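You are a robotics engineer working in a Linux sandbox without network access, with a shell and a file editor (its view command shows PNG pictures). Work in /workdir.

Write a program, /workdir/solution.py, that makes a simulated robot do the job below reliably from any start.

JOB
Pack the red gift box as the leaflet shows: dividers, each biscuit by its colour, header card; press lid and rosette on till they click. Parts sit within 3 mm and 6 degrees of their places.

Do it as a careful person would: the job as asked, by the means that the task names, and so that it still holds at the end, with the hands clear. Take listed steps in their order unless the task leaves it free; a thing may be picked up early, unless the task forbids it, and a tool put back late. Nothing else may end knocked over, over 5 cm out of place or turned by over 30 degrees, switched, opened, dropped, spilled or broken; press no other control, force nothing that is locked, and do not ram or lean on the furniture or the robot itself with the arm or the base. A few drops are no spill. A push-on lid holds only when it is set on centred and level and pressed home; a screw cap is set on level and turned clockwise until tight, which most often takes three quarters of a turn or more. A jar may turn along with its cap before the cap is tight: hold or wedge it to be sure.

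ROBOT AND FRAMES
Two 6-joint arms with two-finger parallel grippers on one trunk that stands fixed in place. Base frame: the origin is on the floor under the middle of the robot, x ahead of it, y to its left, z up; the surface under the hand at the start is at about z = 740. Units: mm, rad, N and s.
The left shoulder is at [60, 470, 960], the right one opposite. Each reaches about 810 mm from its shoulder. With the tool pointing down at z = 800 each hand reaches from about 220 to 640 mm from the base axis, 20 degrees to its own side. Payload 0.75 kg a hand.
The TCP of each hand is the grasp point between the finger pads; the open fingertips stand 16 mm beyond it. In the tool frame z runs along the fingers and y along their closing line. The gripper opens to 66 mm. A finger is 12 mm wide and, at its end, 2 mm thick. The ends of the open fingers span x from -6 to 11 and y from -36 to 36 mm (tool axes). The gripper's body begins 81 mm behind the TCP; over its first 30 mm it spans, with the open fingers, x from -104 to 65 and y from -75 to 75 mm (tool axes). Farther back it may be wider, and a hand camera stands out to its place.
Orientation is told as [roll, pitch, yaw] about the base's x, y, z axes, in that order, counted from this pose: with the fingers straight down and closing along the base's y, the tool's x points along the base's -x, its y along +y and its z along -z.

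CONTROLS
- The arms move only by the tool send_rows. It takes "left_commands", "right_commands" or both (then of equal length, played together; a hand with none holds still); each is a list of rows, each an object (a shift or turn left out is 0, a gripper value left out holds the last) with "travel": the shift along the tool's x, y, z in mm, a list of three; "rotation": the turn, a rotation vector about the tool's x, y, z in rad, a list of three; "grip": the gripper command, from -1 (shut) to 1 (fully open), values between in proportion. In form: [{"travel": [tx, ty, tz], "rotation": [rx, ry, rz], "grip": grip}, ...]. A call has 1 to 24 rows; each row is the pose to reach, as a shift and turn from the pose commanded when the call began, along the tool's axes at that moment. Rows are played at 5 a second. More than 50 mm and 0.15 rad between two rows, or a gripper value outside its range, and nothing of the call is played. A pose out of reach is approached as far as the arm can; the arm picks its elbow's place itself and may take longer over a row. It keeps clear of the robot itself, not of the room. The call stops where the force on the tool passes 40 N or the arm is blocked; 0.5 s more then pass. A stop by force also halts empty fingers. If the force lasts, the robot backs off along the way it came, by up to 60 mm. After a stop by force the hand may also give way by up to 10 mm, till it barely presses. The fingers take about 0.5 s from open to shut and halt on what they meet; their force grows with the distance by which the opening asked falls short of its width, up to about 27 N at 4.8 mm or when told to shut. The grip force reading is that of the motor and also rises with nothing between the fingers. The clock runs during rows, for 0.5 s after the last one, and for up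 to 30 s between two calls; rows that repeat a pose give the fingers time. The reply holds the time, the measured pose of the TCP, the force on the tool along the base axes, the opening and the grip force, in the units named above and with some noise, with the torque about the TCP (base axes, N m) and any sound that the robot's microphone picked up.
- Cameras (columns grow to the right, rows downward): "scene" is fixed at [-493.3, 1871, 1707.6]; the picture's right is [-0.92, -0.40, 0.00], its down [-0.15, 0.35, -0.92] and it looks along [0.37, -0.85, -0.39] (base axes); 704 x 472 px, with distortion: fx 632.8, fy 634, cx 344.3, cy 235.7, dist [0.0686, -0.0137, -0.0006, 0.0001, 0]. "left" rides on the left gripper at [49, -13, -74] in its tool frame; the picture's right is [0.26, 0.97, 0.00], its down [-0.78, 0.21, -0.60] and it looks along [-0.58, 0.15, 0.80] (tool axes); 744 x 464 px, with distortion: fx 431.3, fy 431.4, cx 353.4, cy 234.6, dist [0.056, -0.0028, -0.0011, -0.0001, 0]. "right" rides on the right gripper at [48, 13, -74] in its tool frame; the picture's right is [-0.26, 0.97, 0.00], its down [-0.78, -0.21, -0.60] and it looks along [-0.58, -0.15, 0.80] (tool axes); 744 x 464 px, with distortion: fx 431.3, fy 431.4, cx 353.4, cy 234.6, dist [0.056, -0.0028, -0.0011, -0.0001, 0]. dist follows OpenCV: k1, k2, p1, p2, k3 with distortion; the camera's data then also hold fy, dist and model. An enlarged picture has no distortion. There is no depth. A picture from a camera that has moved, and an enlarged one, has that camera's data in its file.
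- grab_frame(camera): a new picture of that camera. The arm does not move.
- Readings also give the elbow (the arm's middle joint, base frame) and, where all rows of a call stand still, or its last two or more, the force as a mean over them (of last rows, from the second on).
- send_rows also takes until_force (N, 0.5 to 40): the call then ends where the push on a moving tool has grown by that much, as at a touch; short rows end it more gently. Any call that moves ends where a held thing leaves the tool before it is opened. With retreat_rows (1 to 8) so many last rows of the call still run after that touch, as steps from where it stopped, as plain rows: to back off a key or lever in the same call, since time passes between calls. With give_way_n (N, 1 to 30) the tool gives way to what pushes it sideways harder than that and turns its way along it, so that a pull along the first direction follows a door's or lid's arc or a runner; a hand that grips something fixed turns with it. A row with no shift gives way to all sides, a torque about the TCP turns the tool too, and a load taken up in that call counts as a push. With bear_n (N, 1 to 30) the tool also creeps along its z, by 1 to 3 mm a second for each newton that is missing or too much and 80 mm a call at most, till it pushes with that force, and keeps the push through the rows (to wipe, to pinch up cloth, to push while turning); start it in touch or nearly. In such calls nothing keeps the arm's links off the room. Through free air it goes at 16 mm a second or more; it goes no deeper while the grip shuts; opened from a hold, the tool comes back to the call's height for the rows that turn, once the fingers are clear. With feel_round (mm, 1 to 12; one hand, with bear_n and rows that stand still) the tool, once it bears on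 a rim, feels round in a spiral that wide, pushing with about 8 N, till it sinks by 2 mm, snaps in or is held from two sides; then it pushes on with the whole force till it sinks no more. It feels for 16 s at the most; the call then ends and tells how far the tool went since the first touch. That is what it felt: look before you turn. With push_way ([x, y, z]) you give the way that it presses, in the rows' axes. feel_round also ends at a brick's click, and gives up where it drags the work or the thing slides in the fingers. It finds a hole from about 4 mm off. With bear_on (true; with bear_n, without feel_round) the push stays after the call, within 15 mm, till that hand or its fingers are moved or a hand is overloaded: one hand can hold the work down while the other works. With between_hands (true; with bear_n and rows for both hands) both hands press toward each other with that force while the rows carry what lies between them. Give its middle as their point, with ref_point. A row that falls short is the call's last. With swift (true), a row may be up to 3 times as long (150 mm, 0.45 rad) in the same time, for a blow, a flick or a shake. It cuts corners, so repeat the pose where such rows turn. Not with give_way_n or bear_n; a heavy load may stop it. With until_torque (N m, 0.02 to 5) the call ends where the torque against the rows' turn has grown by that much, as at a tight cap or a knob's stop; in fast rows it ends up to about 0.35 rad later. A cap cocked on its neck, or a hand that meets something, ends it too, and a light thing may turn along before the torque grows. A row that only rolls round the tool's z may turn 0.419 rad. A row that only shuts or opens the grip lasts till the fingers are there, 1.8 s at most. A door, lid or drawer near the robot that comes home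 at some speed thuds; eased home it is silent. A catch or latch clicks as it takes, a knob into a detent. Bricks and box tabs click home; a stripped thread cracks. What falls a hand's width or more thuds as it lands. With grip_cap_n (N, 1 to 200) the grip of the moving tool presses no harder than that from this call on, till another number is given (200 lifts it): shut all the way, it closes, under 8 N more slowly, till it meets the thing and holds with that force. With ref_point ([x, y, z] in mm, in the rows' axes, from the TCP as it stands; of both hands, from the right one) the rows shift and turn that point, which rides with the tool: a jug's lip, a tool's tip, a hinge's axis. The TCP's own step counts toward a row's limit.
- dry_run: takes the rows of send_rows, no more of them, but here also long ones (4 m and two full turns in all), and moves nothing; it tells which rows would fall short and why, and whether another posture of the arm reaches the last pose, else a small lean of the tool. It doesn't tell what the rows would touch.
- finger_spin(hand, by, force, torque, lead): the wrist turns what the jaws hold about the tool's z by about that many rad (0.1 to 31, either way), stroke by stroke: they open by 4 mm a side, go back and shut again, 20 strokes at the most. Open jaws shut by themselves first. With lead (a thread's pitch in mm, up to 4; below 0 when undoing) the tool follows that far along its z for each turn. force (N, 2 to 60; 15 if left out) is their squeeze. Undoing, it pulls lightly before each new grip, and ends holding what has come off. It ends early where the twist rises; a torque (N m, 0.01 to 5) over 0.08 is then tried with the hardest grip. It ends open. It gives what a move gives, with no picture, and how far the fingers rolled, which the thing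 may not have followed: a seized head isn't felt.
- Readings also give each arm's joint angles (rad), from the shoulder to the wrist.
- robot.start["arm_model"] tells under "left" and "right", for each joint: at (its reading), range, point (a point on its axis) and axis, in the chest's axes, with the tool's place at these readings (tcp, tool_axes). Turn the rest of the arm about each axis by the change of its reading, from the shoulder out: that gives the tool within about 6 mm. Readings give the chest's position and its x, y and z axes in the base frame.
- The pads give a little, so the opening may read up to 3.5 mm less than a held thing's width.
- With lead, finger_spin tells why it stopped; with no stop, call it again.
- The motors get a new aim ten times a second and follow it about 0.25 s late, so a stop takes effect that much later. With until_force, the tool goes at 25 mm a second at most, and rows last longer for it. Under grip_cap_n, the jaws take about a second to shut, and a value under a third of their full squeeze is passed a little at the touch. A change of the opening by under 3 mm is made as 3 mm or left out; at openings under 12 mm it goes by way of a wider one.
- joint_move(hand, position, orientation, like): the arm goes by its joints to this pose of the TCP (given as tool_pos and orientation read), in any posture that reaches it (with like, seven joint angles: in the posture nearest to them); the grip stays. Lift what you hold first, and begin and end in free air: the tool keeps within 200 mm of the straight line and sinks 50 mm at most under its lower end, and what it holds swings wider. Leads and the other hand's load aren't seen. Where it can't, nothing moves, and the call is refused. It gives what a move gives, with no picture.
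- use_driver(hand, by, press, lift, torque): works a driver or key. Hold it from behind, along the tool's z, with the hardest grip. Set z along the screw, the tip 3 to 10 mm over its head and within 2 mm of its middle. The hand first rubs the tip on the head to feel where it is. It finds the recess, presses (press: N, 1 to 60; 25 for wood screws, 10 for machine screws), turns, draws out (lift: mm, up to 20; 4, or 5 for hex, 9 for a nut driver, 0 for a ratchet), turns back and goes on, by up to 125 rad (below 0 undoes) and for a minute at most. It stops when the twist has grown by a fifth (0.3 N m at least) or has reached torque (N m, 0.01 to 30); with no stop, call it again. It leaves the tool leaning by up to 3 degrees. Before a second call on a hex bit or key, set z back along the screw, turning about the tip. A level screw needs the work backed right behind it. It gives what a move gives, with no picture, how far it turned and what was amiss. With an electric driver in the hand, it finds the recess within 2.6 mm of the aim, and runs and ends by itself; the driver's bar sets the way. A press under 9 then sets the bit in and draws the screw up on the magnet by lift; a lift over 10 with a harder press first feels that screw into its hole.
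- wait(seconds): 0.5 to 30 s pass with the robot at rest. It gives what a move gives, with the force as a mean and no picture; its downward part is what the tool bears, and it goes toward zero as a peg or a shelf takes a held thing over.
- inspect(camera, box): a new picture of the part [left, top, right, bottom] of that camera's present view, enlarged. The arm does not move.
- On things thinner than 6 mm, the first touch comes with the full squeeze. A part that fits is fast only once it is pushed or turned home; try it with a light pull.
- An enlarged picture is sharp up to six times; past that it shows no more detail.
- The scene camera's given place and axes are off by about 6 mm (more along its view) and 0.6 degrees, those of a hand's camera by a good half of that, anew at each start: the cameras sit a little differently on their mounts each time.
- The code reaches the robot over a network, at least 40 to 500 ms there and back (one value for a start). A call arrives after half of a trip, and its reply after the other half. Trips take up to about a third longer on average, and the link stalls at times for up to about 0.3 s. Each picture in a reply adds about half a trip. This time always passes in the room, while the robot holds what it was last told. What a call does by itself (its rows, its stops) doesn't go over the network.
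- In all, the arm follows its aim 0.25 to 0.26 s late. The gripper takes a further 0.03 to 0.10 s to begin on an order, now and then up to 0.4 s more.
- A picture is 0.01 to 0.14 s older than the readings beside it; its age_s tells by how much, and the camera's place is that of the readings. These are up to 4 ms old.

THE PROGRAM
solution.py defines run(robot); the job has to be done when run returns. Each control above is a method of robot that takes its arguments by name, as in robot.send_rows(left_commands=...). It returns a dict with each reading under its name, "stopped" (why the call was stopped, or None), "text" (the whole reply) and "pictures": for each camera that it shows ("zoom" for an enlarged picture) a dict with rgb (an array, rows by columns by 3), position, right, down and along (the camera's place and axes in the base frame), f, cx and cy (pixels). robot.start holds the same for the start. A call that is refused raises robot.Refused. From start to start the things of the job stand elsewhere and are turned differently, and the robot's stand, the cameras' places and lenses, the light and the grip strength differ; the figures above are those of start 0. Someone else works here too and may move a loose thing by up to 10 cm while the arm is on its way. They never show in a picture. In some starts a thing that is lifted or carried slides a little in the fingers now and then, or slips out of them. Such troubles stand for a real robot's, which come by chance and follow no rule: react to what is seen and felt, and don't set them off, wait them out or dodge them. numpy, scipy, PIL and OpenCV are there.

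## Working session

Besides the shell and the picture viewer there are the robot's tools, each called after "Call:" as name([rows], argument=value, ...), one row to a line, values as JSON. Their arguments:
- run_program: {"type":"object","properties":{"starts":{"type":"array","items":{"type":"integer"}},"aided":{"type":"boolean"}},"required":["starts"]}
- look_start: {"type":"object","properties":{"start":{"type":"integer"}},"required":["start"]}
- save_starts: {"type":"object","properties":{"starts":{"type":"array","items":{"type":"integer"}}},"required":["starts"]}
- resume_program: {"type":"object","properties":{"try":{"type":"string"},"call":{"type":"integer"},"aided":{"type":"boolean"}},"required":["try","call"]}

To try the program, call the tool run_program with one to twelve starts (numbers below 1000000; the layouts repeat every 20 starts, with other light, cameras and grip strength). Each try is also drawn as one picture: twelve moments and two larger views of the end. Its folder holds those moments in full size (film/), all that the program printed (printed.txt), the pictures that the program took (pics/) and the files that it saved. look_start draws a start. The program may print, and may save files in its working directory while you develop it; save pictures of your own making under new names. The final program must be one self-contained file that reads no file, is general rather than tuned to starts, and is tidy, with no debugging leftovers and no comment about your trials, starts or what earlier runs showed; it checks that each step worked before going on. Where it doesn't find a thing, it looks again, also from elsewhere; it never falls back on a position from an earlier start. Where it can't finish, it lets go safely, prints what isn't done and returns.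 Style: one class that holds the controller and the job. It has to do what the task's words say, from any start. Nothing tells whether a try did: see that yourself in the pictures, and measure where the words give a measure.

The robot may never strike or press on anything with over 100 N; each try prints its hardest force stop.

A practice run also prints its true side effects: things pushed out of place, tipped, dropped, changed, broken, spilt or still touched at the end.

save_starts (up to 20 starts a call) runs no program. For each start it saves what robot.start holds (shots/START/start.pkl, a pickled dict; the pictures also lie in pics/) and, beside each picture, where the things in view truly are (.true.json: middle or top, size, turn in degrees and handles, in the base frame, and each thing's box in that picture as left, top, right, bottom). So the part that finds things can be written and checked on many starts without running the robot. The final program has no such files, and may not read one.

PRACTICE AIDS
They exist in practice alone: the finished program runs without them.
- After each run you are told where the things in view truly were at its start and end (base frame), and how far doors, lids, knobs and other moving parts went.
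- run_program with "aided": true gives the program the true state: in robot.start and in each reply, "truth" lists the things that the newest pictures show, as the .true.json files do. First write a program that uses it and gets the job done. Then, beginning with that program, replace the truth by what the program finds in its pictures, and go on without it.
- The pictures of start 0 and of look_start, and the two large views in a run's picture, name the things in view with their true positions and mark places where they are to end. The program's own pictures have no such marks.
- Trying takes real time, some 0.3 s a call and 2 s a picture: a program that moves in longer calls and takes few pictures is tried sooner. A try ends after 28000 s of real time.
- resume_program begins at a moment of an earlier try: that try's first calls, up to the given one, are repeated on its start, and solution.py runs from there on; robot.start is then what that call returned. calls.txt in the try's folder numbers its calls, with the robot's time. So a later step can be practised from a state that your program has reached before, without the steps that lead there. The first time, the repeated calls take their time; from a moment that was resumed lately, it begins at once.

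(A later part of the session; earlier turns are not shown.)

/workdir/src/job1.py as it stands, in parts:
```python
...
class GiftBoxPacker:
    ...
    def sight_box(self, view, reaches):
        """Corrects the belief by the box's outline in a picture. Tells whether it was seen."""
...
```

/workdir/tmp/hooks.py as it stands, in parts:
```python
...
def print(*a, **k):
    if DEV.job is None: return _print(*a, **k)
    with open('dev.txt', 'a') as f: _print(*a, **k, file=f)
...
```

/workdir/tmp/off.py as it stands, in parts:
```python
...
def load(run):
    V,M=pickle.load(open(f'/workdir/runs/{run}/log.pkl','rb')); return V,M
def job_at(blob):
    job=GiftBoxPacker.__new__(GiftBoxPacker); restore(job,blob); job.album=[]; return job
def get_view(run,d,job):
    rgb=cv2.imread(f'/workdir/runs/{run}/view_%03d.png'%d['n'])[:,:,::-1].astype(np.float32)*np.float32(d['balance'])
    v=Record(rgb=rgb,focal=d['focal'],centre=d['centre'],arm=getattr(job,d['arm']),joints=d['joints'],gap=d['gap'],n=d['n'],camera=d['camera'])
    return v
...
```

View /workdir/tmp/a.jpg

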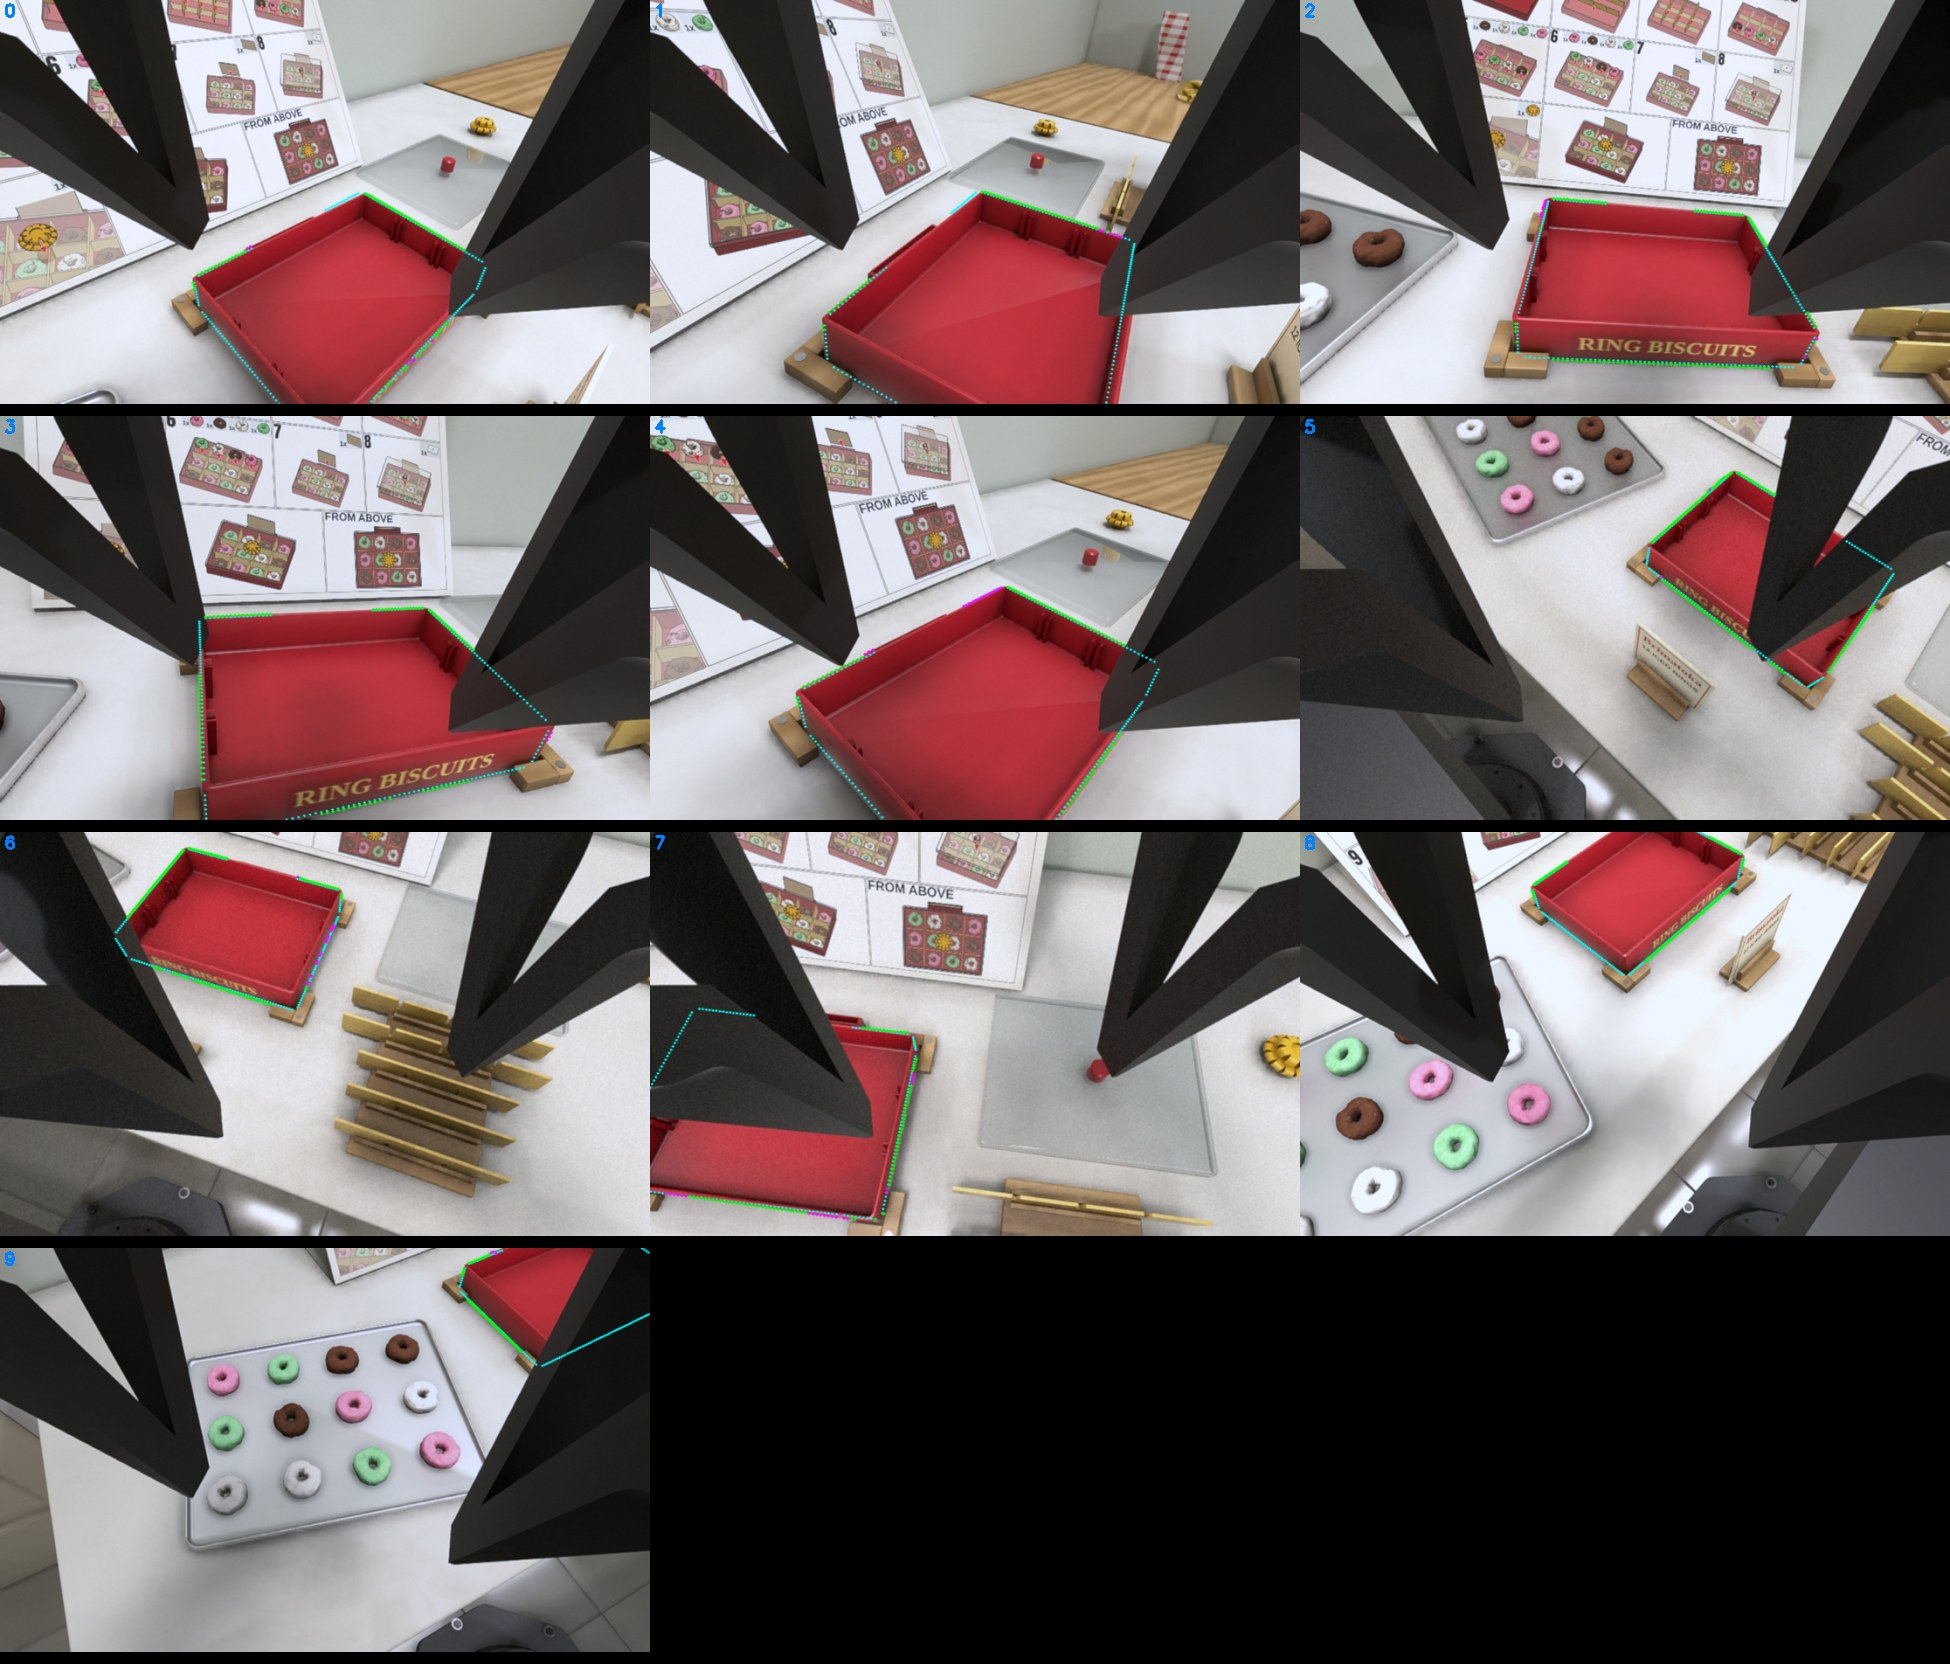

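```bash
cd /workdir && cat > tmp/t6.py <<'E'
exec(open('tmp/off.py').read())
run='009_start0'; V,M=load(run)
for n in (2,3,4,5,6):
    job=job_at(V[n]['state']); print(n,V[n]['focal'],V[n]['centre'],job.state[job.right.mounting],np.sqrt(np.diag(job.doubt))[job.right.mounting]*[1,1,1,57,57,57],np.sqrt(np.diag(job.doubt))[job.right.flex]*[1,1,1,57,57,57])
for n in (5,6,7,8):
    job=job_at(V[n]['state']); v=get_view(run,V[n],job); job.sight_box(v,(25,16,10,6,3,1.5,1))
E
python tmp/t6.py; ls runs/009_start0 | head -5; grep -n "def red_edge" -A3 src/vis.py
```

```text
2 436.1 [363.5 233. ] [0. 0. 0. 0. 0. 0.] [2.5  2.5  5.   0.29 0.29 0.29] [0.74 0.74 0.74 0.15 0.15 0.15]
3 436.1 [363.5 233. ] [0. 0. 0. 0. 0. 0.] [2.5  2.5  5.   0.29 0.29 0.29] [0.74 0.74 0.74 0.15 0.15 0.15]
4 436.1 [363.5 233. ] [ 3.3  -1.57  0.67  0.   -0.01  0.  ] [0.2  0.19 0.16 0.14 0.14 0.12] [0.74 0.74 0.74 0.15 0.15 0.15]
5 436.1 [363.5 233. ] [ 3.3  -1.57  0.67  0.   -0.    0.  ] [0.2  0.19 0.16 0.14 0.13 0.12] [0.75 0.75 0.75 0.15 0.15 0.15]
6 436.1 [363.5 233. ] [ 3.31 -1.57  0.67  0.   -0.01  0.  ] [0.2  0.19 0.16 0.13 0.13 0.12] [0.74 0.74 0.74 0.15 0.15 0.15]
   fit sight_box<<module> [5] hits [128] of [155] strain 3.5
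   fit sight_box<<module> [6] hits [90] of [117] strain 5.0
   fit sight_box<<module> [7] hits [133] of [142] strain 3.6
   fit sight_box<<module> [8] hits [97] of [131] strain 2.8
calls.txt
film
film.png
fit_000.jpg
fit_001.jpg
53:def red_edge(inside, outside):
54-    return (redness(inside) > 0.25) & (yellowness(inside) < 0.15) & (redness(inside) > redness(outside) + 0.15) \
55-        & (outside[..., 1] > inside[..., 1] + 15) & ~is_robot(outside) & (yellowness(outside) < 0.14)
56-
```

```bash
cd /workdir; ls; wc -l src/*.py tmp/*.py
```

```text
pics
runs
shots
solution.py
src
start0
tmp
  119 src/arm.py
   79 src/geo.py
  335 src/job1.py
   64 src/things.py
  180 src/vis.py
   30 tmp/base.py
   10 tmp/build.py
   70 tmp/dev.py
   30 tmp/exp1.py
   12 tmp/exp2.py
   69 tmp/hooks.py
   30 tmp/kin.py
   15 tmp/mg.py
   15 tmp/mont.py
   19 tmp/off.py
   17 tmp/t.py
   41 tmp/t2.py
   78 tmp/t3.py
   21 tmp/t4.py
   26 tmp/t5.py
    6 tmp/t6.py
 1266 total
```

```bash
cd /workdir; cat src/geo.py src/vis.py src/things.py
```

```text
import itertools
from types import SimpleNamespace as Record

import cv2
import numpy as np
from scipy.spatial.distance import cdist
from scipy.spatial.transform import Rotation

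X, Y, Z = np.eye(3)
DOWN = np.diag([-1.0, 1.0, -1.0])


# ---------------------------------------------------------------- poses

def turn(vector):
    """Rotation matrix of a rotation vector."""
    return cv2.Rodrigues(np.asarray(vector, float))[0]


def about(axis, angle):
    return turn(np.multiply(axis, angle))


def turn_vector(matrix):
    return Rotation.from_matrix(matrix[:3, :3]).as_rotvec()


def pose(place=(0, 0, 0), axes=np.eye(3)):
    result = np.eye(4)
    result[:3, :3] = axes
    result[:3, 3] = place
    return result


def twist(six):
    """Pose made of a shift and a rotation vector."""
    return pose(six[:3], turn(six[3:6]))


def six_of(frame):
    return np.r_[frame[:3, 3], turn_vector(frame)]


def small_twist(frame):
    return np.r_[frame[:3, 3], frame[2, 1], frame[0, 2], frame[1, 0]]


def inverse(frame):
    return pose(-frame[:3, 3] @ frame[:3, :3], frame[:3, :3].T)


def carry(frame, points):
    return np.asarray(points, float) @ frame[:3, :3].T + frame[:3, 3]


def unit(vectors):
    vectors = np.asarray(vectors, float)
    return vectors / np.maximum(np.linalg.norm(vectors, axis=-1, keepdims=True), 1e-9)


def shifted(frame, shift):
    return pose(frame[:3, 3] + shift, frame[:3, :3])


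def blend(first, second, share):
    """The pose that lies this share of the way from the first to the second."""
    axes = turn(share * turn_vector(second[:3, :3] @ first[:3, :3].T)) @ first[:3, :3]
    return pose(first[:3, 3] + share * (second[:3, 3] - first[:3, 3]), axes)


def difference(frame, other):
    """Shift and turn, in base axes, that take the other pose to this one."""
    return np.r_[frame[:3, 3] - other[:3, 3], turn_vector(frame[:3, :3] @ other[:3, :3].T)]


def yaw_of(frame):
    return np.arctan2(frame[1, 0] - frame[0, 1], frame[0, 0] + frame[1, 1])


# ---------------------------------------------------------------- pictures

def make_view(picture, balance=(1.0, 1.0, 1.0)):
    """A picture without distortion, with its camera's data."""
    rgb = np.asarray(picture["rgb"], np.float32) * np.float32(balance)
    focal, centre = float(picture["f"]), np.array([picture["cx"], picture["cy"]], float)
    if "dist" in picture:
        given = np.array([[focal, 0, centre[0]], [0, picture["fy"], centre[1]], [0, 0, 1]])
        wanted = np.array([[focal, 0, centre[0]], [0, focal, centre[1]], [0, 0, 1]])
        rgb = cv2.undistort(rgb, given, np.asarray(picture["dist"], float), None, wanted)
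    axes = Rotation.from_matrix(np.column_stack([picture[k] for k in ("right", "down", "along")]))
    return Record(rgb=rgb, focal=focal, centre=centre, read=pose(picture["position"], axes.as_matrix()))


def white_balance(rgb):
    """Gains that make the table, the commonest light and pale surface, grey."""
    top = rgb.max(-1)
    pale = rgb[(top > 110) & (top < 248) & (rgb.min(-1) > 0.65 * top)]
    return np.median(pale.mean(1, keepdims=True) / pale, 0) if len(pale) > 2000 else np.ones(3)


def project(view, points):
    """Pixels of points that are given in the camera's frame."""
    return view.centre + view.focal * points[..., :2] / np.maximum(points[..., 2:], 1.0)


def sample(image, pixels):
    pixels = np.asarray(pixels, np.float32)
    return cv2.remap(image, pixels[..., 0], pixels[..., 1], cv2.INTER_LINEAR, borderMode=cv2.BORDER_CONSTANT)


def redness(rgb):
    return (rgb[..., 0] - np.maximum(rgb[..., 1], rgb[..., 2])) / (rgb[..., 0] + 25.0)


def yellowness(rgb):
    return (rgb[..., 1] - rgb[..., 2]) / (rgb[..., 1] + 25.0)


def is_robot(rgb):
    top = rgb.max(-1)
    return (top < 85) & (top - rgb.min(-1) < 0.3 * top + 12)


def is_red(rgb):
    return (redness(rgb) > 0.36) & (yellowness(rgb) < 0.15)


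def is_yellow(rgb):
    return (yellowness(rgb) > 0.33) & (rgb[..., 1] > 0.66 * rgb[..., 0])


def red_edge(inside, outside):
    return (redness(inside) > 0.25) & (yellowness(inside) < 0.15) & (redness(inside) > redness(outside) + 0.15) \
        & (outside[..., 1] > inside[..., 1] + 15) & ~is_robot(outside) & (yellowness(outside) < 0.14)


def yellow_edge(inside, outside):
    return is_yellow(inside) & (yellowness(inside) > yellowness(outside) + 0.13) & ~is_robot(outside)


def dark_edge(inside, outside):
    return is_robot(inside) & (outside.sum(-1) > 1.5 * inside.sum(-1) + 40)


# ---------------------------------------------------------------- outlines

def line(start, end, outward, test, bevel=0.0, spacing=3.0):
    """Points on a straight edge, with its direction, its outer side and the test of its colours."""
    start, end = np.asarray(start, float), np.asarray(end, float)
    count = max(2, int(np.linalg.norm(end - start) / spacing))
    points = start + np.outer((np.arange(count) + 0.5) / count, end - start)
    return Record(points=points, along=np.tile(unit(end - start), (count, 1)),
                  outward=np.tile(np.asarray(outward, float), (count, 1)), test=test, bevel=bevel)


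def prism(eye, corners, axis, low, high, test, bevel=0.0, spacing=3.0, trim=0.0, ends=(True, True)):
    """Silhouette of a polygon, counter-clockwise about the axis, that is drawn out along that axis."""
    corners = np.asarray(corners, float)
    following = np.roll(corners, -1, 0)
    normals = unit(np.cross(following - corners, axis))
    facing = np.sum(normals * (eye - corners), 1) > 0
    edges = []
    for i, (start, end, normal) in enumerate(zip(corners, following, normals)):
        cut = unit(end - start) * trim
        for level, sign, wanted in ((low, -1, ends[0]), (high, 1, ends[1])):
            if wanted and (sign * (eye @ axis - level) > 0) != facing[i]:
                edges.append(line(start + cut + level * axis, end - cut + level * axis,
                                  normal + sign * axis, test, bevel, spacing))
        if facing[i] != facing[i - 1] and high - low > 10:
            edges.append(line(start + (low + trim) * axis, start + (high - trim) * axis,
                              normal + normals[i - 1], test, bevel, spacing))
    return edges


def rectangle(half_x, half_y, middle_x=0.0):
    return [(middle_x + sx * half_x, sy * half_y, 0) for sx, sy in ((1, -1), (1, 1), (-1, 1), (-1, -1))]


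# ---------------------------------------------------------------- fitting outlines to pictures

def find_edges(view, edges, placed, reach):
    """Looks across each expected edge point, up to reach mm, for a step between the right colours."""
    points, along, outward = (np.vstack([getattr(e, key) for e in edges]) for key in ("points", "along", "outward"))
    group = np.concatenate([np.full(len(e.points), i) for i, e in enumerate(edges)])
    bevel = np.array([e.bevel for e in edges])[group]
    seen = carry(placed, points)
    width = float(np.clip(reach * view.focal / max(np.median(seen[:, 2]), 60.0), 2.0, 70.0))
    pixels = project(view, seen)
    tangent = unit(project(view, carry(placed, points + 0.1 * along)) - pixels)
    normal = tangent[:, ::-1] * (1, -1)
    normal *= np.sign(np.sum(normal * (project(view, carry(placed, points + 0.1 * outward)) - pixels), 1))[:, None]
    pixels = pixels + normal * (bevel * view.focal / np.maximum(seen[:, 2], 1.0))[:, None]
    size = np.array(view.rgb.shape[1::-1])
    shown = (seen[:, 2] > 25) & np.all((pixels > 4) & (pixels < size - 5), 1)
    margin = 5
    steps = np.arange(-2 * int(np.ceil(width)) - margin, 2 * int(np.ceil(width)) + margin + 1) * 0.5
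    across = np.clip(pixels, -100, 2000)[:, None] + steps[None, :, None] * normal[:, None]
    profile = sum(sample(view.rgb, across + k * tangent[:, None]) for k in (-1.5, -0.5, 0.5, 1.5)) / 4
    slope = np.linalg.norm(profile[:, 4:] + profile[:, 3:-1] - profile[:, 1:-3] - profile[:, :-4], axis=2) / 2
    before, here, after = (slope[:, margin - 2 + k:slope.shape[1] - margin + 2 + k] for k in (-1, 0, 1))
    inside, outside = profile[:, :-2 * margin], profile[:, 2 * margin:]
    near_inside = profile[:, 2:-2 * margin + 2]
    good = (here >= before) & (here > after) & (here > 5) & shown[:, None]
    good &= np.all((across > 1) & (across < size - 2), 2)[:, 2 * margin:]
    for test in {e.test for e in edges}:
        rows = np.isin(group, [i for i, e in enumerate(edges) if e.test is test])
        good[rows] &= test(inside[rows], outside[rows]) | test(near_inside[rows], outside[rows])
    offsets = steps[margin:-margin]
    score = np.where(good, here / (1 + (offsets / width) ** 2), 0)
    best = score.argmax(1)
    rows = np.flatnonzero(score.max(1) > 0)
    a, b, c = (s[rows, best[rows]] for s in (before, here, after))
    offset = offsets[best[rows]] + 0.25 * (a - c) / np.minimum(a - 2 * b + c, -1e-6)
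    return Record(points=points[rows], normal=normal[rows], bevel=bevel[rows], group=group[rows], width=width,
                  pixels=pixels[rows] + offset[:, None] * normal[rows],
                  expected=int(np.sum(shown & ~is_robot(outside[:, len(offsets) // 2]))))


def misses(view, match, placed):
    """By how many pixels the edges that were found lie outside the outline, and how that changes with its pose."""
    seen = carry(placed, match.points)
    error = np.sum((match.pixels - project(view, seen)) * match.normal, 1) - match.bevel * view.focal / seen[:, 2]
    depth = np.sum(match.normal * seen[:, :2], 1) + match.bevel
    slope = np.column_stack([-match.normal, depth / seen[:, 2]]) * view.focal / seen[:, 2:]
    return error, np.hstack([slope, np.cross(seen, slope)])


def fit(layout, mean, doubt, reaches, start=None):
    """Finds the unknowns that lay outlines on pictures.

    layout(unknowns) lists (view, outline, the outline's pose in that camera's frame). The unknowns are
    expected about the mean with the covariance doubt; reaches are the search widths in mm, round by round.
    """
    root, count = np.linalg.cholesky(doubt), len(mean)
    state = np.zeros(count) if start is None else np.linalg.solve(root, start - mean)
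    information, items = np.eye(count), layout(mean + root @ state)
    for index, reach in enumerate(reaches):
        if index == 0 or reach > 4:
            nearby = [layout(mean + root @ (state + step)) for step in 1e-3 * np.eye(count)]
            motions = [np.column_stack([small_twist(near[i][2] @ inverse(placed)) / 1e-3 for near in nearby])
                       for i, (_, _, placed) in enumerate(items)]
        matches = [find_edges(view, outline(inverse(placed)[:3, 3]), placed, reach) for view, outline, placed in items]
        for share in (0.6, 0.3, 0.15):
            information, pull = np.eye(count), state.copy()
            for (view, _, placed), match, motion in zip(items, matches, motions):
                error, slope = misses(view, match, placed)
                scale = max(share * match.width, 0.6)
                crowd = 1 + np.bincount(match.group)[match.group] / 4.0
                weight = 1 / (1 + (error / scale) ** 2) ** 2 / (crowd * max(0.25, 0.3 * scale) ** 2)
                slope = slope @ motion
                information += slope.T @ (slope * weight[:, None])
                pull += slope.T @ (weight * error)
            state = state - np.linalg.solve(information, pull)
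            items = layout(mean + root @ state)
    errors = [misses(view, match, placed)[0] for (view, _, placed), match in zip(items, matches)]
    hits = np.array([np.sum(np.abs(error) < max(1.2, 0.4 * match.width)) for error, match in zip(errors, matches)])
    return Record(values=mean + root @ state, doubt=root @ np.linalg.solve(information, root.T), items=items,
                  matches=matches, errors=errors, hits=hits, expected=np.array([m.expected for m in matches]),
                  strain=float(state @ state))


# ---------------------------------------------------------------- the things

TABLE = 740.0
BOX = Record(half=(74.1, 98.2), height=37.2, wall=3.0, floor=3.5, pitch=47.7, pocket=86.0, pocket_top=23.0)
DIVIDER = Record(long=190.0, short=141.0, thick=2.0, height=28.0, in_rack=22.0)


def finger_outline(gap):
    """Edges of both fingers in the tool's frame."""
    def outline(eye):
        edges = []
        for side in (1, -1):
            def at(x, y, z):
                return x, side * (gap / 2 + y), z
            if side * eye[1] < gap / 2 - 4:
                edges.append(line(at(-1.98, 0.13, 14), at(-19.40, 4.98, -34), -X, dark_edge, spacing=2.0))
                edges.append(line(at(0, -0.07, 16), at(7, -0.07, 16), Z, dark_edge, spacing=1.0))
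            edges.append(line(at(9.07, 2.59, 14), at(14.64, 14.86, -14), X, dark_edge, spacing=1.5))
        return edges
    return outline


def box_outline(eye):
    half_x, half_y = BOX.half
    edges = prism(eye, rectangle(half_x - 1, half_y - 1), Z, 1.0, BOX.height - 1, red_edge, bevel=1.0, trim=3.0)
    for edge in edges:
        keep = (edge.points[:, 0] < half_x - 3) | (np.abs(edge.points[:, 1]) > 44)
        edge.points, edge.along, edge.outward = edge.points[keep], edge.along[keep], edge.outward[keep]
    return edges


# ---------------------------------------------------------------- maps of the table

def plan_view(view, height, middle, half, cell):
    """The picture laid on a level plane: rows run along y, columns along x. Gives the colours and where they count."""
    xs, ys = (middle[i] + np.arange(-half[i], half[i] + cell / 2, cell) for i in (0, 1))
    points = np.stack(np.broadcast_arrays(xs[None], ys[:, None], float(height)), -1)
    seen = carry(inverse(view.camera), points)
    pixels = project(view, seen)
    rgb = sample(view.rgb, np.clip(pixels, -100, 2000))
    inside = (seen[..., 2] > 20) & np.all((pixels > 2) & (pixels < np.array(view.rgb.shape[1::-1]) - 3), -1)
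    return rgb, inside & ~is_robot(rgb), points


def spot_box(views):
    """Where a red rectangle of the box's size fits best: its pose, and how well it fits."""
    cell, evidence = 5.0, 0.0
    for view in views:
        rgb, counts, points = plan_view(view, TABLE + 25, (480, 0), (330, 550), cell)
        evidence = evidence + counts * np.where(is_red(rgb), 1.0, -1.0)
    evidence = np.clip(evidence, -1, 1).astype(np.float32)
    grid = np.stack(np.meshgrid(*[np.arange(-30, 31) * cell] * 2), -1)
    best = (-np.inf, None)
    for yaw in np.radians(np.arange(-88, 90, 4)):
        beyond = np.max(np.abs(grid @ about(Z, yaw)[:2, :2]) - BOX.half, -1)
        kernel = np.select([beyond < 3, beyond < 25], [1.0, -0.5], 0.0).astype(np.float32)
        score = cv2.filter2D(np.maximum(evidence, 0), -1, kernel, borderType=cv2.BORDER_CONSTANT) \
            + cv2.filter2D(np.minimum(evidence, 0), -1, np.maximum(kernel, 0) / 2, borderType=cv2.BORDER_CONSTANT)
        at = np.unravel_index(score.argmax(), score.shape)
        best = max(best, (score[at] / np.sum(kernel > 0) - 0.02 * abs(yaw), pose((*points[at][:2], TABLE), about(Z, yaw))),
                   key=lambda entry: entry[0])
    return best[::-1]
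```

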